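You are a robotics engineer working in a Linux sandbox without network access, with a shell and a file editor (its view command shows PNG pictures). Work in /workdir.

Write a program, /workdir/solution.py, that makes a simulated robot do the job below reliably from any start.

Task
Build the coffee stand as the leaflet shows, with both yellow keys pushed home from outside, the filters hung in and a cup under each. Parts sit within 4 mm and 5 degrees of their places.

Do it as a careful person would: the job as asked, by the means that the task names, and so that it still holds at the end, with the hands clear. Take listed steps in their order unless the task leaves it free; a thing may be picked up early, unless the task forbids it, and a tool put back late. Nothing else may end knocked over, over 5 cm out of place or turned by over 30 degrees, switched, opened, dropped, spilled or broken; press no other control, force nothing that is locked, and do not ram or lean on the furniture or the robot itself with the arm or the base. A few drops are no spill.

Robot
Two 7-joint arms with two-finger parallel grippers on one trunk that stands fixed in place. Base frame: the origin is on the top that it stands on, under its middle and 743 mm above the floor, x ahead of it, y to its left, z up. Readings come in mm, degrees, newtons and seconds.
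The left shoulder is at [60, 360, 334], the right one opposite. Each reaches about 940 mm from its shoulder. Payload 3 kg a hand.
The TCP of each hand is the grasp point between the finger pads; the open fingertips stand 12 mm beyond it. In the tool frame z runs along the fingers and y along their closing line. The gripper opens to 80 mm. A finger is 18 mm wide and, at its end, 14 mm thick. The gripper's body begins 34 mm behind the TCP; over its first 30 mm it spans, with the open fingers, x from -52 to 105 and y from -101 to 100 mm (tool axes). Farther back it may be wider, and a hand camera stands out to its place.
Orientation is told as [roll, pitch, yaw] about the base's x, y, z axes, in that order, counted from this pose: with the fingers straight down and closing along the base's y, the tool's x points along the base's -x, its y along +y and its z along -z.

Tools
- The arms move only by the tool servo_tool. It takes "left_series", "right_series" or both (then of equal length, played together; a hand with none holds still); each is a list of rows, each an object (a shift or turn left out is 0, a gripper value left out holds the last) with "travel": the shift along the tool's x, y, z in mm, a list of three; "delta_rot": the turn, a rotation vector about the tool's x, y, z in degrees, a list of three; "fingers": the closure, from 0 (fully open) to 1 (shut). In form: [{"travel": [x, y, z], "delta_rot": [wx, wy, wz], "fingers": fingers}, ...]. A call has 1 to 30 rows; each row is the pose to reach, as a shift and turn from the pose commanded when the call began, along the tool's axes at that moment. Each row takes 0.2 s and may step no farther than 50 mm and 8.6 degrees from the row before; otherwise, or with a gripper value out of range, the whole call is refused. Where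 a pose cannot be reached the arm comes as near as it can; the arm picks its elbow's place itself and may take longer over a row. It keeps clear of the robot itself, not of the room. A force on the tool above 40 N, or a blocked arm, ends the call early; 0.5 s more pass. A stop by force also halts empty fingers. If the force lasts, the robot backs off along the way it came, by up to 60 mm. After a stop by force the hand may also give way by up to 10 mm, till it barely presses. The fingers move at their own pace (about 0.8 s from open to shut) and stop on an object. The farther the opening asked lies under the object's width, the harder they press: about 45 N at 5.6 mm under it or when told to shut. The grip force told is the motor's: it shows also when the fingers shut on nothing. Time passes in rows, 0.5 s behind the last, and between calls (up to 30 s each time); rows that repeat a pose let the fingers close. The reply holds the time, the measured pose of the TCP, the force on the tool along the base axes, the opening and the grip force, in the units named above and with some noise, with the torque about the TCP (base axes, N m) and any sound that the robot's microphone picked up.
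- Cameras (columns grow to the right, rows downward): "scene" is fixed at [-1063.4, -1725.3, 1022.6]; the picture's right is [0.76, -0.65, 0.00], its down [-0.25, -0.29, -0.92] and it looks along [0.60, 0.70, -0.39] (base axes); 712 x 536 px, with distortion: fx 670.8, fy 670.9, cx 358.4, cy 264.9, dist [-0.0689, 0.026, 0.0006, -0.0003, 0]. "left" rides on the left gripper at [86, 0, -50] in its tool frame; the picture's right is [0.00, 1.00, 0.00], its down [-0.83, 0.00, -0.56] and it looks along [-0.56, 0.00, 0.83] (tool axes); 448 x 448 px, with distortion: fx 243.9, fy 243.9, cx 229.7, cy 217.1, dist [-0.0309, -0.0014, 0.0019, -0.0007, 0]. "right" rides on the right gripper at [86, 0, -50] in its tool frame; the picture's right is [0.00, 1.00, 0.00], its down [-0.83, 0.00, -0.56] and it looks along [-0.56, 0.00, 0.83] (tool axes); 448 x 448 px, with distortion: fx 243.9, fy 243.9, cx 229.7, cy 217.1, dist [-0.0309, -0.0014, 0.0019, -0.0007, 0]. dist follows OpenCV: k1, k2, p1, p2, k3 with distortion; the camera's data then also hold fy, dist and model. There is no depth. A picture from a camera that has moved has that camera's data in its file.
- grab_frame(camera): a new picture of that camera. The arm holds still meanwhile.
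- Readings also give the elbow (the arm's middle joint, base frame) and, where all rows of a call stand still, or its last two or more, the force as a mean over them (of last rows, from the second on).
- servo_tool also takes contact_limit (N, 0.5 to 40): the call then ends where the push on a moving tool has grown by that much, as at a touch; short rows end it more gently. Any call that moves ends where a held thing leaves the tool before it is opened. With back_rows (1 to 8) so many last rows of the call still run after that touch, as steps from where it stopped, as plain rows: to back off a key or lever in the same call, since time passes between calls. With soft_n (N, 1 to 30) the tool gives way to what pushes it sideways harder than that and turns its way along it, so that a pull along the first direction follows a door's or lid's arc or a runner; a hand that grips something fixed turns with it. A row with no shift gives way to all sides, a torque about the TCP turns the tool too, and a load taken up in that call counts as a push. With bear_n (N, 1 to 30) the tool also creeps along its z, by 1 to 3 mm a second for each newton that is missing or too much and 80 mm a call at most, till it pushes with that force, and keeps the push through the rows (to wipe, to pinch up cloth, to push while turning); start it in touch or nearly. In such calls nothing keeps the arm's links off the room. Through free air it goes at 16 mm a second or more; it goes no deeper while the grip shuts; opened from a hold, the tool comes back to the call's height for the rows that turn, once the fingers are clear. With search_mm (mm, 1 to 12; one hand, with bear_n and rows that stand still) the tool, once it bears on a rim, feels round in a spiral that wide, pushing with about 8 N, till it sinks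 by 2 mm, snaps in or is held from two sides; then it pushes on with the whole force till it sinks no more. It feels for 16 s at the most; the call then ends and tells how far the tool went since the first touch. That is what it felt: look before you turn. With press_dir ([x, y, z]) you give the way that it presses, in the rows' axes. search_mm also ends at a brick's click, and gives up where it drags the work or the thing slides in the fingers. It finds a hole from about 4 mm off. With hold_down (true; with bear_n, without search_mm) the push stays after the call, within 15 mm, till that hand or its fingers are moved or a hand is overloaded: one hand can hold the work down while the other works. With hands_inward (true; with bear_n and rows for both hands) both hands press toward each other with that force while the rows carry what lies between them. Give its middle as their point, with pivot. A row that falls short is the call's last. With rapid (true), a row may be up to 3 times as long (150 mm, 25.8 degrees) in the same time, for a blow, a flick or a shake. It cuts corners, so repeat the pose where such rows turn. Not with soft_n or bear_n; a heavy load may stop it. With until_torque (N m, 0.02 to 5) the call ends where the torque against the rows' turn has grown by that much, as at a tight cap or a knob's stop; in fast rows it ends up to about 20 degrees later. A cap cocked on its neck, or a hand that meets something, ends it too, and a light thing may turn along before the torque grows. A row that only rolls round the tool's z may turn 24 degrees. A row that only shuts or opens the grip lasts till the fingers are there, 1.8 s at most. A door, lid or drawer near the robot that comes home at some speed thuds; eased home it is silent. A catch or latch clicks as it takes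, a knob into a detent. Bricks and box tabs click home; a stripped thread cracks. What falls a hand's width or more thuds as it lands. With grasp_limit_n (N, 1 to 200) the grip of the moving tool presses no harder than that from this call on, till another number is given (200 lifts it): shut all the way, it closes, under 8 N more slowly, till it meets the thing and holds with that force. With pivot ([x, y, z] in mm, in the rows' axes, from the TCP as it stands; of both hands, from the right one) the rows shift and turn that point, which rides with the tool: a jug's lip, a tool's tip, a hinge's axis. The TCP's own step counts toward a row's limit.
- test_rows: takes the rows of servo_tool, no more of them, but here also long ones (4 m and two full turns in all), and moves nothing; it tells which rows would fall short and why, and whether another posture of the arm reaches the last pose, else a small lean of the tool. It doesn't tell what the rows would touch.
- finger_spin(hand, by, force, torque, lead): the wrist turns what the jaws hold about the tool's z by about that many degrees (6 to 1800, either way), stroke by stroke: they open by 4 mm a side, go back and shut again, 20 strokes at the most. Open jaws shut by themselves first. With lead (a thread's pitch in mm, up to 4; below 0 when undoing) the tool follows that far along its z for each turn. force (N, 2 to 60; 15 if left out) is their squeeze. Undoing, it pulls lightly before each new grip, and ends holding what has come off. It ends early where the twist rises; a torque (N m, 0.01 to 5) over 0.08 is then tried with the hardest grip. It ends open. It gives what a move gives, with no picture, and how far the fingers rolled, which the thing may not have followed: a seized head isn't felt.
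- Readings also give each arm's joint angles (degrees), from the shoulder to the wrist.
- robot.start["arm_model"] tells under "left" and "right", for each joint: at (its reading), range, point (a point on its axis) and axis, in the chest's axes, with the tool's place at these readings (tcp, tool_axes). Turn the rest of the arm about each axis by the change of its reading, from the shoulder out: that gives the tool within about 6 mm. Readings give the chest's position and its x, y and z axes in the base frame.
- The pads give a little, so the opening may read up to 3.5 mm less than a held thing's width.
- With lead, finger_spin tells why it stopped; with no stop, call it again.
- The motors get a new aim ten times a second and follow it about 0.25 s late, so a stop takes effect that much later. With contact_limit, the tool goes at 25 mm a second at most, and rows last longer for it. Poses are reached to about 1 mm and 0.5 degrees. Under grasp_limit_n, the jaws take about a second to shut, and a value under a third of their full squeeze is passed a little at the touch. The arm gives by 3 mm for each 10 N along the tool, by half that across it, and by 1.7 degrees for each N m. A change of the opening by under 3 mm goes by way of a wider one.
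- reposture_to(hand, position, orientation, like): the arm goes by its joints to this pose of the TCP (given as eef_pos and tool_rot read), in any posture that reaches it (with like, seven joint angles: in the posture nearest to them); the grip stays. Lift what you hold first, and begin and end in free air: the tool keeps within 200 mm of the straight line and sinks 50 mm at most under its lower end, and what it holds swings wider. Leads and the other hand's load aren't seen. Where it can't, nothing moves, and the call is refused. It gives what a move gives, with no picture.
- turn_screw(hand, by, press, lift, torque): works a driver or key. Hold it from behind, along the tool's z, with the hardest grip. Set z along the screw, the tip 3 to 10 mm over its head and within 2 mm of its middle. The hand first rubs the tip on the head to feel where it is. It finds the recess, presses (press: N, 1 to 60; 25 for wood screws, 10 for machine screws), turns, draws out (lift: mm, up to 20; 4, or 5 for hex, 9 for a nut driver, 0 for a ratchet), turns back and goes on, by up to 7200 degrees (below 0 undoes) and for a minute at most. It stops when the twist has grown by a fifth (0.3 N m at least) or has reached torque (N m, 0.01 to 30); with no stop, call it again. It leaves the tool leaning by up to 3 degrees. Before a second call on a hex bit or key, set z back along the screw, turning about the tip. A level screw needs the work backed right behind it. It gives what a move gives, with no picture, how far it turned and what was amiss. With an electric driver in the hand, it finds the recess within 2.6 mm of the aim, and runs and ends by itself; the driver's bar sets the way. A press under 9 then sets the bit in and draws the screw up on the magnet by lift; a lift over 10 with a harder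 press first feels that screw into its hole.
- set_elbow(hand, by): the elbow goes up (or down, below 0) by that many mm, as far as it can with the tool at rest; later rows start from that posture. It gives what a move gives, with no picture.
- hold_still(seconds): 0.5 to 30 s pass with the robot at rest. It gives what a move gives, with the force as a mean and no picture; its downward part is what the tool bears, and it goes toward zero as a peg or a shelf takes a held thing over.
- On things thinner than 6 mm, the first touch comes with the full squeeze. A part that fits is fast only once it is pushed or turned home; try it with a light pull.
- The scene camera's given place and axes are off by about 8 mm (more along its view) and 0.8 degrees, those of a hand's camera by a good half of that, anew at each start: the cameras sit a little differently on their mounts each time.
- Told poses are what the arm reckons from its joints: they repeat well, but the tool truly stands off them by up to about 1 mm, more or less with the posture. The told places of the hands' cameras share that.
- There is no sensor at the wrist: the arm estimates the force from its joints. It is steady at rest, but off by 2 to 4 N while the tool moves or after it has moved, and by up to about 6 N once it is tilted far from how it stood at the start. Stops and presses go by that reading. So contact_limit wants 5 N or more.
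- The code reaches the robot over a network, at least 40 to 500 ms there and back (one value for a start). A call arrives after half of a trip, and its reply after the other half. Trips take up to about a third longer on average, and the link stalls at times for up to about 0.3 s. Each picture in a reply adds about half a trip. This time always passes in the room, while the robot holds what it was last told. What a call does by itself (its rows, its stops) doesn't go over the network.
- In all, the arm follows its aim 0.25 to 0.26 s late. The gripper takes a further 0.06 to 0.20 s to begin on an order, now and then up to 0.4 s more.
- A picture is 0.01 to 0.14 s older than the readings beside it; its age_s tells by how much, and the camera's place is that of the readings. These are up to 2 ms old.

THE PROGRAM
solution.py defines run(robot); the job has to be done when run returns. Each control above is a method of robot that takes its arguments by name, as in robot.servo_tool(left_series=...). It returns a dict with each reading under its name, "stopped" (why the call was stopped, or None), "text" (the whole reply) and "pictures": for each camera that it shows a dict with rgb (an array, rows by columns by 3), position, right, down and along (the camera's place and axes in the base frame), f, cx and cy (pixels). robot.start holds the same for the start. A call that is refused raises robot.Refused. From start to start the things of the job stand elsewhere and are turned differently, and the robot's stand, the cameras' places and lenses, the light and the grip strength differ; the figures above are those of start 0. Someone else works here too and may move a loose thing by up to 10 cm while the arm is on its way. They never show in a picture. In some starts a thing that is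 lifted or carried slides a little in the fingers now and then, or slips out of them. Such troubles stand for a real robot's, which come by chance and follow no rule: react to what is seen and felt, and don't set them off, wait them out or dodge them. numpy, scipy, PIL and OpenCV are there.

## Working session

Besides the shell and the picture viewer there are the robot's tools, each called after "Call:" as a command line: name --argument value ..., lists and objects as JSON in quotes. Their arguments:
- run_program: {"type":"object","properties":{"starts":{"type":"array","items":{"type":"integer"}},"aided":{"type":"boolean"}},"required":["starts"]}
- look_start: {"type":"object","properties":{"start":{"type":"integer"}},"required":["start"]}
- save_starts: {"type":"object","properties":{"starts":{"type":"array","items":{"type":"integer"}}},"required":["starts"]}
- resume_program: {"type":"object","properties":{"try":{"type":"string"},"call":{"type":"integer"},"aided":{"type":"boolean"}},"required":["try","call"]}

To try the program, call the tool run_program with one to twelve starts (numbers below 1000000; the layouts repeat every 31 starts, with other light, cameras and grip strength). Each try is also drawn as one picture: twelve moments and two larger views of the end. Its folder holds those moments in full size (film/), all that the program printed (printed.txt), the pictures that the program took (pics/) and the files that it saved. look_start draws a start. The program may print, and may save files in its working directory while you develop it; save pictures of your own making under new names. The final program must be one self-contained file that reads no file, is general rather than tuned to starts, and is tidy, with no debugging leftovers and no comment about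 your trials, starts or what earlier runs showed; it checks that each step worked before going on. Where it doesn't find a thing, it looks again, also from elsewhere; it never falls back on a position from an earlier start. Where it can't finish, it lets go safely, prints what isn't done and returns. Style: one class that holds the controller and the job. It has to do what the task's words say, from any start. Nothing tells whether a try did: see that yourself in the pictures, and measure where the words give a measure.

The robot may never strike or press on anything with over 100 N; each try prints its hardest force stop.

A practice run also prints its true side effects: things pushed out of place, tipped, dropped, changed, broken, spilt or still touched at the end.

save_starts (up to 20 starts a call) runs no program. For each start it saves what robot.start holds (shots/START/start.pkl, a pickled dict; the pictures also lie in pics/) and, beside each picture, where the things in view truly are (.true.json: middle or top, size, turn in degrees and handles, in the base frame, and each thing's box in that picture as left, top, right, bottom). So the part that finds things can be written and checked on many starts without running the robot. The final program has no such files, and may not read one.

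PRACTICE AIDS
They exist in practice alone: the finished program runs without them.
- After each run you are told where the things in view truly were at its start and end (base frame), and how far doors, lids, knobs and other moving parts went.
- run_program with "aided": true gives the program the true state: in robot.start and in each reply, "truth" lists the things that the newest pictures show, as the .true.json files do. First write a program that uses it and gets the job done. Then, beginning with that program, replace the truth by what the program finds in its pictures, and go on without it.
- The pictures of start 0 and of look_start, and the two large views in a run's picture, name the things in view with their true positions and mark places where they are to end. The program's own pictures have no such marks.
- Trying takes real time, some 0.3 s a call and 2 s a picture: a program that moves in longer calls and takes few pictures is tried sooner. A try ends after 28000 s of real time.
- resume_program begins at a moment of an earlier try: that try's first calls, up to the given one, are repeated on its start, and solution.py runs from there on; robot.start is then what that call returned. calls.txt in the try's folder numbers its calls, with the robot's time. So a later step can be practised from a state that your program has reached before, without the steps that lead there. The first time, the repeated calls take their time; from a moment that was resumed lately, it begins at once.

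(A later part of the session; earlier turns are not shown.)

```bash
cd /workdir; cat dev.py; cat src/30_fit.py; ls runs/024_start119 | head -30; ls runs/024_start119/pics | head -100 | tr '\n' ' '
```

```text
import build,pickle,time,sys
open('/workdir/_sol.py','w').write(build.source())
import _sol
from _sol import *
from data import load
from mont import mont
np.set_printoptions(precision=2,suppress=True,linewidth=200)
KIND={'cloth filter':'filter','coffee stand base':'base','enamel cup':'cup','filter board':'board','filter drying rack':'rack','leaflet':'leaflet','painted upright':'upright','tenon key':'key'}
def mk(n,extra=()):
    S,T=load(n); job=CoffeeStand(Record(start=S[0]['start'])); V=[]
    for s in list(S)+list(extra):
        job.state=s['st']; V.append(job.make_view(s['cam'],s['pic']))
    return job,V,T
def true_thing(t):
    k=KIND[t['name']]; P=pose([*t['centre'][:2],0])@turn('z',t['yaw'])
    if k=='rack': P=P@turn('z',90)
    if k=='key': P=P@turn('z',180)@shift(-7)
    if k=='cup': P=P@shift(-11.5)
    if k=='upright': P=P@shift(-114,0,7)
    if k=='leaflet': P=P@turn('z',90)@shift(-78)
    return part(k,P)
def overlay(job,view,things,scale=2,crop=None,gain=None,flip=True):
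    im=view.rgb[...,::-1].astype(float); im=np.clip(im*(gain or 110/np.median(im)),0,255).astype(np.uint8)
    x0=y0=0
    if crop is not None:
        c=job.project(view,np.array([crop[0]],float))[0]; r=crop[1]; x0,y0=int(c[0]-r),int(c[1]-r)
        im=cv2.warpAffine(im,np.float32([[1,0,-x0],[0,1,-y0]]),(2*r,2*r))
    im=cv2.resize(im,None,fx=scale,fy=scale,interpolation=cv2.INTER_CUBIC)
    for t in things:
        if t.kind not in LOOKS: continue
        p,d=job.visible_edges(t,view,[o for o in job.things if o is not t])
        if len(p):
            for u in (job.project(view,carry(t.pose,p))-[x0,y0]+.5)*scale-.5:
                cv2.circle(im,(int(u[0]*16),int(u[1]*16)),14,(255,0,255) if t.kind!='upright' else (255,255,0),-1,cv2.LINE_AA,4)
    return np.ascontiguousarray(im[::-1,::-1]) if flip else im
def calib(job,V,T):
    for h in HANDS: job.find_pads(h,[v for v in V if v.hand==h][:6])
    th=[true_thing(t) for t in T]; job.things+=[t for t in th if t.kind not in('filter','upright')]
    bb=[t for t in th if t.kind in('base','board')]
    job.fit(bb,V,reaches=(6,5,4,3,2,2,2),calibrate=True); return th,bb
def dm(job,h):
    D=inverse(MOUNT)@job.mount[h]; return np.r_[D[:3,3],np.degrees(Rotation.from_matrix(D[:3,:3]).as_rotvec())]
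def true_c(t):
    return np.array(t['centre'])
def my_c(job,t):
    c={'filter':(32,0,-35),'leaflet':(96,0,133),'cup':(11.5,0,29)}.get(t.kind)
    return job.middle(t) if c is None else carry(t.pose,c)
def compare(job,T,full=False):
    out=[]
    for t in T:
        k=KIND[t['name']]; c=[x for x in job.things if x.kind==k]
        if not c: out.append(k+':MISSING'); continue
        b=min(c,key=lambda x:np.linalg.norm(my_c(job,x)-t['centre'])); e=np.linalg.norm(my_c(job,b)-t['centre'])
        dy=heading(b.pose)-t['yaw']+{'key':180,'rack':90,'leaflet':-90}.get(k,0); m=180 if k in('base','board','rack') else 360
        dy=(dy+m/2)%m-m/2
        if k=='upright': dy=0 if abs(heading(b.pose))<70 else 180
        if k=='filter': dy=np.degrees(np.arccos(b.pose[2,2]))-t['tilt']
        bad=e>5 or abs(dy)>5
        if bad or full: out.append('%s%s %.1f/%.0f/%.2f'%('!!' if bad else '',k[:2],e,dy,b.match))
    return ' '.join(out)
def world(n):
    job,V,T=mk(n); th,job.mount,job.table_tint=pickle.load(open(f'sv/w{n}.pkl','rb'))
    job.things=[t for t in th if t.kind!='filter']+pickle.load(open('sv/filters.pkl','rb'))[n]
    job.things=[part(t.kind,t.pose) for t in job.things]+[part('beyond',np.eye(4))]
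    for u in job.all('upright'):
        if abs(heading(u.pose))>90: u.pose=u.pose@shift(228)@turn('z',180)
        t=min([t for t in T if KIND[t['name']]=='upright'],key=lambda t:np.linalg.norm(job.middle(u)-t['centre'])); u.pose=moved(u.pose,t['centre']-job.middle(u))
    return job,V,T
def desc(p):
    if p is None: return 'NONE'
    a=p.thing.pose@p.grasp.pose; b=p.goal.pose@p.grasp.pose
    return '%s%.1f x%d t%d/%d'%(p.hand[0],p.cost,p.grasp.pose[0,3],np.degrees(np.arccos(min(1,-a[2,2]))),np.degrees(np.arccos(min(1,-b[2,2]))))
    # ------------------------------------------------------------------------- pictures

    def tool(self, hand):
        return pose(self.state[hand + '_eef_pos']) @ turn('xyz', *self.state[hand + '_tool_rot']) @ DOWN

    def make_view(self, hand, picture):
        rgb = np.ascontiguousarray(picture['rgb'])
        shade = cv2.cvtColor(rgb.astype(np.float32), cv2.COLOR_RGB2YCrCb) * np.float32([1, 2.5, 2.5])
        shade *= 100 / max(float(np.median(shade[:280, :, 0])), 30)
        return Record(hand=hand, tool=self.tool(hand), opening=self.state[hand + '_opening'], rgb=rgb,
                      shade=cv2.GaussianBlur(shade, (0, 0), 0.6), wobble=np.zeros(6), free=None, colours=None,
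                      focal=np.array([picture['f'], picture.get('fy', picture['f'])]),
                      centre=np.array([picture['cx'], picture['cy']]),
                      lens=np.array(picture.get('dist', np.zeros(5)), float))

    def camera(self, view):
        return view.tool @ self.mount[view.hand] @ twist(view.wobble)

    @staticmethod
    def pixels(view, local):
        """Where points, given in the camera's frame, show in the picture."""
        x, y = np.clip(local[:, :2] / np.maximum(local[:, 2:], 1), -2, 2).T
        k1, k2, p1, p2, k3 = view.lens
        square = x * x + y * y
        scale = 1 + square * (k1 + square * (k2 + square * k3))
        bent = np.c_[x * scale + 2 * p1 * x * y + p2 * (square + 2 * x * x),
                     y * scale + 2 * p2 * x * y + p1 * (square + 2 * y * y)]
        return np.where(local[:, 2:] > 1, bent * view.focal + view.centre, -1e4)

    def project(self, view, points):
        return self.pixels(view, carry(inverse(self.camera(view)), points))

    def rays(self, view, pixels):
        matrix = np.r_[np.c_[np.diag(view.focal), view.centre], [[0, 0, 1]]]
        flat = cv2.undistortPoints(np.array(pixels, float).reshape(-1, 1, 2), matrix, view.lens)[:, 0]
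        return unit(np.c_[flat, np.ones(len(flat))]) @ self.camera(view)[:3, :3].T

    @staticmethod
    def sample(image, pixels):
        """The picture's values at pixels of any array shape."""
        flat = pixels.reshape(-1, 2).astype(np.float32)
        grid = np.resize(flat, (len(flat) // 1024 + 1, 1024, 2))
        values = cv2.remap(image, grid, None, cv2.INTER_LINEAR)
        return values.reshape(-1, *image.shape[2:])[:len(flat)].reshape(*pixels.shape[:-1], *image.shape[2:])

    def in_picture(self, view, pixels):
        """Which pixels lie within the picture and clear of the gripper."""
        if view.free is None:
            view.free = np.zeros(view.rgb.shape[:2], np.uint8)
            view.free[4:-4, 4:-4] = 1
            fingers = hand_solids(view.opening)[4:]
            pieces = [corners(box((-20, y, -50), (20, y + 30, -33))) for y in range(-105, 105, 30)]
            pieces += [np.r_[corners(a), corners(b)] for a, b in zip(fingers, fingers[1:])
                       if a.frame[1, 3] * b.frame[1, 3] > 0]
            for piece in pieces:
                spots = self.pixels(view, carry(inverse(self.mount[view.hand]), piece))
                hull = cv2.convexHull(spots.round().astype(np.int32))
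                cv2.fillConvexPoly(view.free, hull, 0)
                cv2.polylines(view.free, [hull], True, 0, 9)
        column, row = np.clip(pixels.round().astype(int), 0, np.array(view.free.shape[::-1]) - 1).T
        return view.free[row, column] > 0

    def in_sight(self, view, points, things):
        """Which points are neither out of the picture nor behind one of the things."""
        seen = self.in_picture(view, self.project(view, points))
        rays = self.camera(view)[:3, 3] - points[seen]
        steps = np.r_[1.5, 3, 5, 7, np.arange(10, 60, 4), np.arange(60, 330, 7)]
        within = steps < np.linalg.norm(rays, axis=1)[:, None] - 10
        probes = points[seen][:, None] + unit(rays)[:, None] * steps[:, None]
        hit = np.zeros(within.shape, bool)
        limit = np.broadcast_to(np.where(steps < 10, -0.4, np.where(steps < 60, 0.0, 1.5)), within.shape)
        hit[within] = distance_to(things, probes[within], 2.0) < limit[within]
        seen[seen] = ~hit.any(1)
        return seen

    # -------------------------------------------------------------- fitting shapes to edges

    def visible_edges(self, thing, view, others):
        """A thing's edge points and directions, in its own frame, a few pixels apart in a view."""
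        eye = carry(inverse(thing.pose), self.camera(view)[:3, 3])
        points, directions = outline(SHAPES[thing.kind], eye)
        spacing = 0.5 * view.focal[0] / np.linalg.norm(points - eye, axis=1)
        apart = 5 if thing.kind in ('base', 'board', 'rack', 'leaflet') else 3
        keep = np.diff(np.cumsum(spacing) // apart, prepend=0) > 0
        points, directions = points[keep], directions[keep]
        lengthwise = np.abs((unit(points - eye) * directions).sum(1)) > 0.93
        seen = self.in_sight(view, carry(thing.pose, points), [thing] + others) & ~lengthwise
        return points[seen], directions[seen]

    def edge_profiles(self, view, local, directions, reach):
        """The picture's slope across each modelled edge, and how a shift in space moves that edge."""
        spots = self.pixels(view, local)
        along = unit(self.pixels(view, local + 0.5 * directions) - spots)
        across = along[:, ::-1] * [1, -1]
        steps = np.arange(-reach - 1, reach + 1.01, 0.5)
        grid = (spots[:, None, None] + steps[:, None, None] * across[:, None, None]
                + np.array([-1.2, 0, 1.2])[:, None] * along[:, None, None])
        profile = self.sample(view.shade, grid).mean(2)
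        gradient = np.c_[across, -(across * local[:, :2]).sum(1) / local[:, 2]] * view.focal[0] / local[:, 2:]
        return np.linalg.norm(profile[:, 2:] - profile[:, :-2], axis=2), gradient

    def match_edges(self, view, local, directions, reach):
        """How far across each modelled edge the picture's edge lies, with weight and gradient."""
        slope, gradient = self.edge_profiles(view, local, directions, reach)
        before, middle, after = slope[:, :-2], slope[:, 1:-1], slope[:, 2:]
        steps = np.arange(-reach, reach + 0.01, 0.5)
        peaks = (middle >= after) & (middle > before)
        best = np.arange(len(local)), np.argmax(peaks * middle * np.exp(-0.5 * (steps / reach) ** 2), 1)
        bend = np.maximum(2 * middle[best] - before[best] - after[best], 1e-6)
        error = np.where(peaks[best], steps[best[1]] + 0.25 * (after[best] - before[best]) / bend, 0)
        return error, peaks[best] * ramp(middle[best], 2, 10), gradient

    def pivot(self, thing):
        """The frame in which a thing's freedom is told: the tool that holds it, else its middle."""
        holder = self.holder(thing)
        return self.tool(holder) if holder else pose(carry(thing.pose, SHAPES[thing.kind].points.mean(0)))

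    def holder(self, thing):
        return next((hand for hand in HANDS if self.held[hand] is thing), None)

    @staticmethod
    def leverage(pivot, camera, local, gradient):
        """How shifts and turns in the pivot's frame move edges that are given in a camera's frame."""
        between = inverse(pivot) @ camera
        push = gradient @ between[:3, :3].T
        return np.c_[push, np.cross(carry(between, local), push)]

    def snap(self, thing, views, freedom, spread):
        """Tries many small moves of a thing, some `spread` mm wide, and makes the one that fits best."""
        body, pivot, reach, profiles, rows = SHAPES[thing.kind], self.pivot(thing), 14, [], []
        for view in views:
            points, directions = self.visible_edges(thing, view, self.besides(thing))
            if len(points):
                camera = self.camera(view)
                seen_at = inverse(camera) @ thing.pose
                local = carry(seen_at, points)
                slope, gradient = self.edge_profiles(view, local, directions @ seen_at[:3, :3].T, reach)
                peaks = (slope[:, 1:-1] >= slope[:, 2:]) & (slope[:, 1:-1] > slope[:, :-2])
                profiles.append(peaks * ramp(slope[:, 1:-1], 2, 16))
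                rows.append(self.leverage(pivot, camera, local, gradient))
        if not rows:
            return
        profiles, rows = np.vstack(profiles).astype(np.float32), np.vstack(rows)
        scale = freedom * np.repeat([1, 1 / np.linalg.norm(body.points.std(0))], 3)
        chance, best = np.random.default_rng(0), np.zeros((1, 6))
        for share, blur in ((0.6, 2.5), (0.35, 2), (0.2, 1.5), (0.1, 1.5), (0.05, 1.5)):
            smooth = cv2.GaussianBlur(profiles, (13, 1), blur)
            smooth[:, [0, -1]] = 0
            steps = np.r_[best, best[chance.integers(len(best), size=600)]
                          + chance.normal(0, share * spread, (600, 6)) * scale]
            columns = np.clip(2 * (steps @ rows.T + reach) + 0.5, 0, 4 * reach).astype(int)
            best = steps[np.argsort(-smooth[np.arange(len(rows)), columns].sum(1))[:8]]
        thing.pose = pivot @ twist(best[0]) @ inverse(pivot) @ thing.pose

    def refit(self, thing, views, freedom, spread=8):
        """Finds a thing's exact pose from a rough one."""
        self.snap(thing, views, freedom, spread)
        self.snap(thing, views, freedom, spread / 2)
        self.fit([thing], views, freedom, (2, 2, 2))

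    def besides(self, *things):
        return [other for other in self.things if all(other is not thing for thing in things)]

    def fit(self, things, views, freedom=FLAT, reaches=(6, 4, 3, 2, 2), joined=False, calibrate=False, pads=False):
        """Moves the things till their edges lie on those in the views, and rates the result.

        `freedom` tells, from 0 to 1, how free each shift and turn is; `joined` things move as one.
        With `calibrate`, the cameras' mounts are fitted too; the finger `pads` may serve as marks on the tool.
        """
        count = len(things)
        total = 6 * (count + 2 + len(views))
        stiffness = np.r_[np.tile(np.repeat([0.02, 5.0], 3) / (freedom + 1e-6) ** 2, count),
                          np.tile([0.01] * 3 + [1e4] * 3 if calibrate else [1e12] * 6, 2),
                          np.tile([3.0] * 3 + [4e5] * 3 if len(views) > 1 else [1e12] * 6, len(views))]
        slots = [0] * count if joined else list(range(count))
        pivots, gone = [self.pivot(things[slot]) for slot in slots], np.zeros(total)
        for stage, reach in enumerate(reaches):
            if stage % 3 == 0:
                edges = {(i, k): self.visible_edges(thing, view, self.besides(thing))
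                         for i, view in enumerate(views) for k, thing in enumerate(things)}
            normal, pull, tally = np.diag(stiffness), -stiffness * gone, np.zeros((count, 2))
            for i, view in enumerate(views):
                camera = self.camera(view)
                mount_at = 6 * (count + HANDS.index(view.hand)) + np.arange(6)
                targets = [(k, inverse(camera) @ thing.pose, *edges[i, k]) for k, thing in enumerate(things)]
                if pads:
                    targets.append((None, inverse(self.mount[view.hand]), *pad_edges(view.opening)[:2]))
                for k, seen_at, points, directions in targets:
                    if not len(points):
                        continue
                    local = carry(seen_at, points)
                    error, strength, gradient = self.match_edges(view, local, directions @ seen_at[:3, :3].T, reach)
                    weight = strength / (1 + (error / (0.15 + reach / 4)) ** 2)
                    rows, at = -np.c_[gradient, np.cross(local, gradient)], mount_at
                    if k is not None:
                        rows = np.c_[rows, rows, self.leverage(pivots[k], camera, local, gradient)]
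                        at = np.r_[at, 6 * (count + 2 + i) + np.arange(6), 6 * slots[k] + np.arange(6)]
                        tally[k] += (strength * (np.abs(error) < np.maximum(1, 220 / local[:, 2]))).sum(), len(error)
                    normal[np.ix_(at, at)] += rows.T @ (rows * weight[:, None])
                    pull[at] += rows.T @ (weight * error)
            steps = np.linalg.solve(normal, pull).reshape(-1, 6)
            gone += steps.ravel()
            for thing, pivot, step, (matched, seen) in zip(things, pivots, steps[slots], tally):
                thing.pose = pivot @ twist(step) @ inverse(pivot) @ thing.pose
                thing.match, thing.seen = matched / (seen + 15), seen
            for hand, step in zip(HANDS, steps[count:]):
                self.mount[hand] = self.mount[hand] @ twist(step * calibrate)
            for view, step in zip(views, steps[count + 2:]):
                view.wobble = view.wobble + step
        for view in views:
            view.wobble = np.zeros(6)

    def find_pads(self, hand, views, spread):
        """Shifts a camera on its hand, by `spread` at most, till the finger pads show where they are."""
        dark = np.log(np.median([cv2.GaussianBlur(v.rgb.max(2), (0, 0), 1) for v in views], axis=0) + 5)
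        points, _, away = pad_edges(views[0].opening)
        outside, inside = (carry(inverse(self.mount[hand]), points + s * away) for s in (1.2, -1.2))
        grid = lattice(*[np.linspace(-far, far, 21) for far in (spread, spread, 1.5 * spread)])
        off, on = (self.sample(dark.astype(np.float32), self.pixels(views[0], (side - grid[:, None]).reshape(-1, 3)))
                   .reshape(len(grid), -1) for side in (outside, inside))
        self.mount[hand] = self.mount[hand] @ pose(grid[np.argmax(np.clip(off - on, -0.5, 0.5).mean(1))])

calls.txt
ck0.pkl
ck117.pkl
ck136.pkl
ck150.pkl
ck185.pkl
ck213.pkl
ck240.pkl
ck258.pkl
ck282.pkl
ck308.pkl
ck336.pkl
ck362.pkl
ck376.pkl
ck390.pkl
ck418.pkl
ck443.pkl
ck474.pkl
ck488.pkl
ck502.pkl
ck515.pkl
ck63.pkl
ck68.pkl
ck97.pkl
film
film.png
log.txt
pics
printed.txt
shot004.pkl
000_left.json 000_left.png 000_right.json 000_right.png 000_scene.json 000_scene.png 005_left.json 005_left.png 008_left.json 008_left.png 012_left.json 012_left.png 014_left.json 014_left.png 022_right.json 022_right.png 024_right.json 024_right.png 028_right.json 028_right.png 030_right.json 030_right.png 034_right.json 034_right.png 038_right.json 038_right.png 040_right.json 040_right.png 042_right.json 042_right.png 045_right.json 045_right.png 048_right.json 048_right.png 051_right.json 051_right.png 060_left.json 060_left.png 070_left.json 070_left.png 077_left.json 077_left.png 084_right.json 084_right.png 086_right.json 086_right.png 088_right.json 088_right.png 092_right.json 092_right.png 102_left.json 102_left.png 111_left.json 111_left.png 118_left.json 118_left.png 125_right.json 125_right.png 135_right.json 135_right.png 142_right.json 142_right.png 149_left.json 149_left.png 157_left.json 157_left.png 163_left.json 163_left.png 168_left.json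 168_left.png 182_left.json 182_left.png 185_left.json 185_left.png 188_left.json 188_left.png 196_right.json 196_right.png 207_right.json 207_right.png 210_right.json 210_right.png 217_right.json 217_right.png 227_left.json 227_left.png 237_left.json 237_left.png 240_left.json 240_left.png 248_left.json 248_left.png 255_right.json 255_right.png 267_right.json 267_right.png 270_right.json 270_right.png 277_right.json 277_right.png 
```

```bash
cd /workdir; bash lg.sh 024_start119 238 284 200; sed -n 1,135p src/20_class.py
```

```text
[238 437s]   servo r  [348.4 -16.3  94.2] F [ 0.  -0.2  0.4] op 79.7 
[239 439s]   servo r  [348.7 -14.8 160.1] F [ 0.5 -1.  -1.5] op 79.7 
[240 439s]   look r
[240 439s] stand [('ba', 0.74, 155)] [ 0.5 -0.2] 0.1
[240 439s] confirm cup 0.85 267 [1.2 1. ]
[240 439s] sits cup True 1.3 1.0
[240 439s] set cup True [0.8 0.1]
[240 439s] CHECKPOINT 240
[240 439s] MOVE cup right to None False [ 432.9 -596.6    0. ] cost 5.6 w 55.5
[241 445s]   repos r dq=5 [429.3 -89.2 176.9] F [ 0.   1.3 -1.9] op 79.7 
[242 447s]   repos r dq=9 [ 487.7 -186.4  199.2] F [ 0.3  1.6 -0.6] op 79.7 
[243 448s]   repos r dq=1 [ 487.9 -185.8  129. ] F [-0.1  0.5  0.9] op 79.7 
[244 448s]   look r
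[244 448s] confirm cup 0.82 248 [0.1 0.3]
[245 450s]   servo r  [ 475.9 -191.5   80.9] F [0.7 0.6 0.5] op 79.7 
[246 452s]   servo r contac=7 [ 466.5 -197.1   41.6] F [-0.7  2.4 -0.9] op 79.7 
[247 454s]   servo r  [ 466.9 -197.1   41.6] F [-1.5  3.  -1.3] op 53.9 
[248 456s]   servo r contac=25 [ 466.3 -197.5   51.5] F [-1.1  2.  -1.8] op 53.8 
[249 458s]   servo r  [ 467.8 -197.   131.7] F [-0.6  1.1 -1.5] op 53.8 
[250 460s]   repos r dq=2 [ 498.3 -394.5  130.4] F [-1.2  1.  -2.3] op 53.8 
[251 461s]   repos r dq=5 [ 432.9 -596.6  131.7] F [ 0.6  0.  -2. ] op 53.8 
[252 461s]   look r
[252 461s] confirm cup 0.84 276 [1.5 1.3]
[253 463s]   servo r  [ 432.7 -596.9  130.8] F [-1.2  0.5 -1.7] op 53.8 
[254 468s]   servo r contac=6 [ 432.1 -597.1   42. ] F [-0.2 -0.5  0.7] op 53.8 TOUCH
[254 468s] down short 1.5
[255 469s]   servo r  [ 432.1 -597.    42. ] F [ 0.2 -0.6  0.2] op 79.8 
[256 471s]   servo r  [ 430.3 -603.2   66.1] F [-0.3  0.2 -0.9] op 79.8 
[257 472s]   servo r  [ 423.8 -620.6  128.6] F [-0.6  0.5  0.1] op 79.8 
[258 472s]   look r
[258 472s] confirm cup 0.81 250 [0.6 1.1]
[258 472s] set cup True [0.6 1.1]
[258 472s] CHECKPOINT 258
[258 472s] MOVE cup right to -1 True [ 346.2 -118.4   27. ] cost 1.3 w 55.5
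[259 476s]   repos r dq=2 [ 439.8 -616.7  125.9] F [-0.5  1.  -1.7] op 79.8 
[260 478s]   repos r dq=1 [ 452.  -612.8  123.6] F [-0.1  0.8 -1. ] op 79.8 
[261 480s]   repos r dq=2 [ 460.9 -611.9  121.5] F [-0.8  0.8  0. ] op 79.8 
[262 482s]   repos r dq=1 [ 467.5 -613.4  120.3] F [-1.   0.8 -0.9] op 79.8 
[263 484s]   repos r dq=0 [ 472.1 -618.9  119.7] F [-1.   1.8  0.2] op 79.8 
[264 484s]   look r
[264 484s] confirm cup 0.86 245 [2.4 5.3]
[265 485s]   servo r  [ 447.  -607.1   76.7] F [0.4 1.1 0.7] op 79.8 
[266 488s]   servo r contac=7 [ 430.5 -595.1   41.9] F [-0.7  1.5  0.4] op 79.8 
[267 489s]   servo r  [ 431.3 -595.7   42.3] F [-0.4  1.2  0.3] op 54.6 
[268 491s]   servo r contac=25 [ 431.2 -595.6   51.8] F [-1.1  0.9 -2.2] op 54.6 
[269 492s]   servo r  [ 430.9 -595.5  132.7] F [-0.4  1.7 -1.1] op 54.6 
[270 495s]   repos r dq=1 [ 458.3 -579.9  198.8] F [-1.7  0.4 -1.3] op 54.6 
[271 497s]   repos r dq=3 [ 421.5 -117.8  199.4] F [ 0.6  2.  -1. ] op 54.6 
[272 498s]   repos r dq=3 [ 345.5 -118.   138.7] F [ 1.   1.6 -1. ] op 54.6 
[273 498s]   look r
[273 498s] confirm cup 0.72 223 [1.8 1. ]
[273 498s] stand [('ba', 0.74, 96)] [0.6 0.1] 0.1
[274 500s]   servo r  [ 346.  -120.3  138.3] F [-0.2  1.2 -0.5] op 54.6 
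[275 501s]   servo r  [ 344.6 -119.    82.7] F [ 1.2 -0.1  0.1] op 54.6 
[276 501s]   look r
[276 501s] confirm cup 0.76 222 [0.  0.1]
[276 501s] stand [('ba', 0.87, 107)] [-0.2  0.1] 0.2
[277 502s]   servo r  [ 344.1 -119.7   83.7] F [-0.4  0.1 -0.6] op 54.6 
[278 504s]   servo r contac=6 [ 344.6 -119.3   69.2] F [ 0.4  2.2 -0.3] op 54.6 TOUCH
[278 504s] down short 1.14
[279 506s]   servo r  [ 344.6 -119.4   69.1] F [-0.1  1.7 -0.9] op 79.5 
[280 507s]   servo r  [ 353.2 -112.2   91.1] F [-0.7  0.7 -0.9] op 79.5 
[281 508s]   servo r  [379.1 -91.7 148.4] F [-0.3  1.5 -0.1] op 79.5 
[282 508s]   look r
[282 508s] stand [('ba', 0.76, 85)] [0.7 0. ] 0.0
[282 508s] confirm cup 0.79 236 [2.2 0.8]
[282 508s] sits cup True 2.2 0.8
[282 508s] set cup True [0.4 0.2]
[282 508s] CHECKPOINT 282
[282 508s] MOVE board left to -1 True [346.1 -66.4 200. ] cost 0.3 w 38
[283 511s]   repos r dq=16 [ 497.9 -379.5  251.7] F [ 0.4  2.9 -1. ] op 79.5 
[284 514s]   repos r dq=2 [ 373.  -661.2  357.6] F [-0.5  0.4  0.4] op 79.5 
HANDS = ('left', 'right')
MOUNT = pose((86, 0, -50), Rotation.from_matrix(
    [[0, -0.8268, -0.5625], [1, 0, 0], [0, -0.5625, 0.8268]]).as_matrix())   # a hand's camera
FLAT = np.array([1.0, 1, 0, 0, 0, 1])               # how a thing on a level top is free to move
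HELD = np.array([1, 0.04, 1, 0.03, 1, 0.03])        # and how one between the pads is
SLID = np.array([1, 0.04, 0.3, 0.005, 0.008, 0.005])    # or one that is too small to show its turn
GRIPPED = np.array([1, 0.3, 1, 1, 1, 0.3])          # or one that is held by a round bar
FIRM = np.array([0.03, 0.03, 0, 0, 0, 0.004])       # and the stand, whose place is well known
FREE = np.ones(6)
REST = np.radians([0, 0, 0, 120, 0, 60, -20])       # the posture that the arms are drawn to
PARKED = np.radians([-85, -28, 0, 128, 0, 80, -20])  # an arm that waits, turned outward
EASE = np.array([0.3, 0.6, 1.0, 0.3, 0.7, 0.5, 0.1])  # how strongly each joint is drawn to it
POSTURE_SEEDS = np.radians([[0, 0, 0, 120, 0, 60, 50], [0, 0, 0, 120, 0, 60, -140],
                            [-45, 20, 60, 120, -60, 70, -45], [45, 20, -60, 120, 60, 70, -45],
                            [70, 45, -80, 150, 90, 60, -45], [-90, 65, 85, 150, -58, 90, -140],     # for places near by
                            [0, 0, 0, 150, -145, 10, 50], [0, 0, 0, 150, 145, 10, -140]])
SWUNG_SEEDS = np.radians([[s * out, lean, -s * 1.1 * out, 115, s * out, 70, roll]
                          for s in SIDES for out, lean in ((30, 40), (55, 65)) for roll in (50, -140)])
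HOVER = 90.0                                        # from this far the hand comes in to a grasp
LOWERING = [HOVER * UP, 25 * UP]                    # the way on which a thing is put on the table
AROUND = [(0, 0)] + [carry(turn('z', way), (far, 0, 0))[:2]     # the places at which an opening is felt for
                     for far, first in ((2.2, 0), (3.9, 30), (4.5, 0)) for way in range(first, 360, 60)]
ASIDE = dict(key=3, cup=3, filter=3, board=3.5, upright=4, rack=6)   # the cost of putting a thing aside
BRIEF, FAIR, THOROUGH = 25, 70, 400                 # how many grasps are weighed for a move
DETOUR = 3.0                                        # the cost of one more move
ASKEW = (180, 160, 200, 140, 220, 25, -25, 45, -45)    # turns at which a filter may hang for a while
STEPS = ('base', 'upright', 'cup', 'board', 'key', 'filter')        # the leaflet's order
TABLE = ((-50, 850), (-830, 560))                   # the spans of x and y in which things are sought
SURVEY = [('left', (330, 60, 450), 24, 0), ('left', (330, -30, 400), 15, 70),    # the camera's place, pitch and yaw
          ('left', (330, 300, 450), 24, 0), ('left', (300, 220, 400), 0, -80),
          ('right', (330, -170, 450), 24, 0), ('right', (300, -250, 420), 10, -80),
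          ('right', (330, -430, 450), 24, 0), ('right', (400, -430, 420), 0, 0),
          ('right', (300, -380, 400), 0, 80), ('right', (480, -620, 450), 34, 0),
          ('right', (330, -660, 450), 24, 0), ('right', (150, -660, 450), 28, -70)]


def looks(count, colour, least, top=0, rest=0, band=15, yaws=(0,), freedom=FLAT, mark=None, held=0.7):
    """How a kind of thing is found: by its colour at height `top`, lying with its origin at `rest`.

    At `least` that share of its edges has to show, and as a rule the share `held` shows in the hand.
    Its `mark` is the colour that tells it from others.
    """
    return Record(count=count, colour=colour, least=least, top=top, rest=rest, band=band, yaws=yaws,
                  freedom=freedom, mark=mark or colour, held=held)


LOOKS = dict(base=looks(1, 'wood', 0.4, 30, yaws=range(0, 180, 3)),
             board=looks(1, 'wood', 0.4, 14, yaws=range(0, 180, 3)),
             rack=looks(1, 'tan', 0.3, 100, yaws=range(0, 180, 4)),
             leaflet=looks(1, 'white', 0.4, 3, band=25, yaws=range(0, 180, 3)),
             cup=looks(2, 'white', 0.45, 57, band=10),
             upright=looks(2, 'wood', 0.4, 14, rest=7, yaws=range(0, 180, 4), mark='paint', held=0.82),
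             filter=looks(2, 'green', 0.55, freedom=FREE),
             key=looks(2, 'yellow', 0.55, held=0.56))
ALIKE = dict(cup=('cup', 'leaflet'), key=('key', 'upright'), upright=('upright',),
             board=('base', 'upright'))             # the things whose colour may be taken for a kind's own
LEVELS = (0, 14, SEAT_Z, BASE_TOP, 100, BOARD_TOP)  # the heights of the tops that a thing may lie on


def ways_to_lay(thing):
    """A cup or key that has fallen over is turned most of the way up, and does the rest by itself.

    One that is upside down gets there by way of its side. Where there is no room for that, it is only shifted.
    """
    ways, up = LYING[thing.kind], thing.pose[2, :3]
    if thing.kind not in ('cup', 'key') or up[2] > 0.7:
        return ways if thing.kind == 'filter' else ways[:1]
    aims = [pose(rotation=way.pose[:3, :3]) for way in (ways[:1] if up[2] > -0.5 else ways[1:-1])]
    turned = [lying(thing.kind, aim @ twist(np.r_[0, 0, 0, 0.35 * unit(np.cross(up, aim[2, :3]))]), aim)
              for aim in aims]
    return turned + [lying(thing.kind, pose(rotation=thing.pose[:3, :3]), cost=1)]


def merit(thing):
    """How much of the views a fitted thing explains: its matched edge points, less those that aren't.

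    Upside down, which is rare, it counts less.
    """
    return (thing.match * (thing.seen + 15) - 0.35 * thing.seen) * (0.8 if thing.pose[2, 2] < -0.7 else 1)


def plain(thing):
    """Whether a fitted thing is beyond doubt."""
    return thing.match > LOOKS[thing.kind].least + 0.2


def toll(thing):
    """The cost of putting a thing aside; it grows each time."""
    return ASIDE[thing.kind] * (1 + thing.shifts)


Setback = RuntimeError      # a step went wrong, and has to be tried anew


class CoffeeStand:
    """The controller for both arms, and the job."""
    chatty = False  #DEV
    def note(self, *a): pass  #DEV
    def checkpoint(self): pass  #DEV

    def __init__(self, robot):
        self.robot = robot
        self.state = robot.start
        self.things = [part('trunk', np.eye(4))]
        self.mount = {hand: MOUNT for hand in HANDS}
        self.table_tint = {}
        self.arms = {hand: self.arm_model(hand) for hand in HANDS}
        self.held = {hand: None for hand in HANDS}
        self.grip = {}                  # how far each hand was open when it took hold
        self.failures = []              # the grasps that went wrong
        self.sited = False              # whether the base's site is chosen
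        self.searches = 0               # how often in a row the table was searched in vain
        self.reviews = 0
        self.top = np.zeros((0, 2))     # points well within the table's top
        self.brink = np.zeros((0, 2))   # points beyond it or behind the leaflet, where a thing would be lost
        self.site = None                # where the base is still to go
        self.rack_home = None           # where the rack is to go back to
        self.front = np.array([-1.0, -0.01, 0])
        self.chance = np.random.default_rng(0)
```

```bash
cd /workdir; ls runs/024_start119/pics | grep png | sed -n '44,62p' | tr '\n' ' '; cat runs/024_start119/calls.txt | sed -n '255,290p' | cut -c1-100; grep -n "def handle_ratings" -A22 src/40_find.py; grep -ln "ck\b\|ck[0-9%{]" *.py | head -20
```

```text
237_left.png 240_left.png 248_left.png 255_right.png 267_right.png 270_right.png 277_right.png 281_right.png 290_right.png 296_right.png 303_right.png 312_right.png 315_right.png 321_right.png 329_left.png 338_left.png 342_left.png 349_left.png 359_right.png 255 469.4 s servo_tool
256 470.9 s servo_tool
257 472.2 s servo_tool
258 472.3 s grab_frame
259 475.5 s reposture_to
260 477.5 s reposture_to
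261 479.6 s reposture_to
262 481.5 s reposture_to
263 483.5 s reposture_to
264 483.6 s grab_frame
265 485.3 s servo_tool
266 487.6 s servo_tool
267 489.4 s servo_tool
268 490.6 s servo_tool
269 492.5 s servo_tool
270 494.8 s reposture_to
271 497.1 s reposture_to
272 498.4 s reposture_to
273 498.6 s grab_frame
274 499.6 s servo_tool
275 501.3 s servo_tool
276 501.4 s grab_frame
277 502.4 s servo_tool
278 504.2 s servo_tool
279 505.5 s servo_tool
280 506.9 s servo_tool
281 508.2 s servo_tool
282 508.4 s grab_frame
283 511.1 s reposture_to
284 513.5 s reposture_to
285 516.4 s reposture_to
286 517.5 s servo_tool
287 520.4 s reposture_to
288 522.6 s reposture_to
289 522.8 s grab_frame
290 525.1 s servo_tool
245:    def handle_ratings(self, cup, views):
246-        """How well the views show a cup's handle at each turn of the cup, two degrees apart."""
247-        turns = cup.pose @ np.array([turn('z', yaw) for yaw in range(0, 360, 2)])
248-        ratings, others = np.zeros(len(turns)), [part('bowl', cup.pose)] + self.besides(cup)
249-        for view in views:
250-            camera = self.camera(view)
251-            edges = np.array([outline(SHAPES['handle'], carry(inverse(placed), camera[:3, 3]))
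252-                              for placed in turns])[:, :, ::4]
253-            directions = (edges[:, 1] @ turns[:, :3, :3].transpose(0, 2, 1)).reshape(-1, 3)
254-            points = (edges[:, 0] @ turns[:, :3, :3].transpose(0, 2, 1) + cup.pose[:3, 3]).reshape(-1, 3)
255-            crosswise = np.abs((unit(points - camera[:3, 3]) * directions).sum(1)) < 0.93
256-            seen = self.in_sight(view, points, others) & crosswise
257-            if seen.any():
258-                local = carry(inverse(camera), points[seen])
259-                error, strength, _ = self.match_edges(view, local, directions[seen] @ camera[:3, :3], 2)
260-                shown = strength * np.exp(-(error / np.maximum(1, 220 / local[:, 2])) ** 2) - 0.3
261-                ratings += np.bincount(np.flatnonzero(seen) // edges.shape[2], shown, len(turns))
262-        return ratings
263-
264-    def handle_guesses(self, cup, views):
265-        """The two likeliest poses of a cup whose body is known."""
266-        ratings, yaws = self.handle_ratings(cup, views), np.arange(0, 360, 2)
267-        first = yaws[np.argmax(ratings)]
_sol.py
dev.py
devhook.py
diag.py
dry.py
e1.py
e2.py
e20.py
e4.py
geo.py
kin.py
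meas.py
pk.py
plan2d.py
shots.py
solution.py
t12.py
t15.py
t16.py
t18.py
```

```bash
cd /workdir; cat > t70.py <<'E'
import sys,glob,json,cv2,numpy as np
d=sys.argv[1]; want=list(map(int,sys.argv[2:]))
calls=[int(l.split()[0]) for l in open(f'runs/{d}/calls.txt') if 'grab_frame' in l]
pics=sorted(p for p in glob.glob(f'runs/{d}/pics/*.png') if not p.split('/')[-1].startswith('000'))
pics.sort(key=lambda p:int(p.split('/')[-1].split('_')[0]))
print(len(calls),len(pics))
ims=[]
for c in want:
    p=pics[calls.index(c)]; print(c,p); im=cv2.imread(p)[::-1,::-1]; im=cv2.resize(im,None,fx=1.4,fy=1.4,interpolation=cv2.INTER_CUBIC); cv2.putText(im,str(c),(5,25),0,0.8,(0,0,255),2); ims.append(im)
while len(ims)%3: ims.append(ims[0]*0)
cv2.imwrite('v/a.png',np.vstack([np.hstack(ims[i:i+3]) for i in range(0,len(ims),3)]))
E
python3 t70.py 024_start119 252 258 264 273 276 282; cat diag.py | head -40
```

```text
89 89
252 runs/024_start119/pics/290_right.png
258 runs/024_start119/pics/296_right.png
264 runs/024_start119/pics/303_right.png
273 runs/024_start119/pics/312_right.png
276 runs/024_start119/pics/315_right.png
282 runs/024_start119/pics/321_right.png
from dry import *
from collections import Counter
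def reason(job,h,tools,things):
    P,C=job.postures(h,[tools[1]]); low,high=job.arms[h].limits; out=[]
    for q,c in zip(P[0],C[0]):
        if c==np.inf: break
        f,r=job.solve(h,np.array(tools),np.tile(q,(len(tools),1)),pull=0,rounds=12)
        lim=np.minimum(f-low,high-f).min(0); room=job.arm_room(h,f,things,PARKED).min(); own=job.arm_room(h,f,[],PARKED).min()
        s='ik' if not r.all() else 'jump' if np.abs(f-q).max()>.9 else 'q%d'%(lim.argmin()+1) if lim.min()<.1 else 'self' if own<4 else 'room' if room<4 else 'OK'
        if s=='OK': return s
        out.append(s)
    return out[0] if out else '-'
def explain(job,t,ind=''):
    others=job.besides(t); mov=[o for o in others if job.loose(o)]
    way,burd=job.way_out(t,others,mov); oth=[o for o in others if all(o is not b for b in burd)]
    G=job.open_grasps(t,[g for g in GRASPS[t.kind](t.pose[2,:3]) if (t.pose@g.pose)[2,2]<0],oth,mov,way)
    print(ind,t.kind,job.middle(t).round(),'yaw',round(heading(t.pose)),'up',t.pose[2,:3].round(2),'way',way[0].round(),'burden',[b.kind for b in burd],'open',len(G),Counter(''.join(b.kind[0] for b in g.blockers) for g in G))
    ok=[]
    for h in HANDS:
        c=Counter()
        for g in G[::max(1,len(G)//120)]:
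            tool=t.pose@g.grasp.pose; r=reason(job,h,[tool@shift(z=-HOVER),tool,*(moved(tool,w) for w in way)],[o for o in oth if all(o is not b for b in g.blockers)])
            c[r+(':'+''.join(b.kind[0] for b in g.blockers)+('' if g.grasp.seats else '-') if r=='OK' else '')]+=1
            if r=='OK': ok.append(g)
        print(ind,'  ',h,dict(c))
    return burd+(min(ok,key=lambda g:g.cost).blockers if ok else [])
if __name__=='__main__':
    ims=[]
    for a in sys.argv[1:]:
        job,_=restore(f'v/st_{a}_stuck.pkl'); kind=next(k for k in STEPS[1:] if any(not(t.seat and t.seat.final) for t in job.all(k))); print('==',a)
        ims.append(plan2d.draw(job.things,a,.45))
        for t in job.all(kind):
            if not(t.seat and t.seat.final):
                for b in explain(job,t): explain(job,b,'      ')
    while len(ims)%3: ims.append(ims[0]*0+255)
    cv2.imwrite('v/m.png',np.vstack([np.hstack(ims[i:i+3]) for i in range(0,len(ims),3)]))
```

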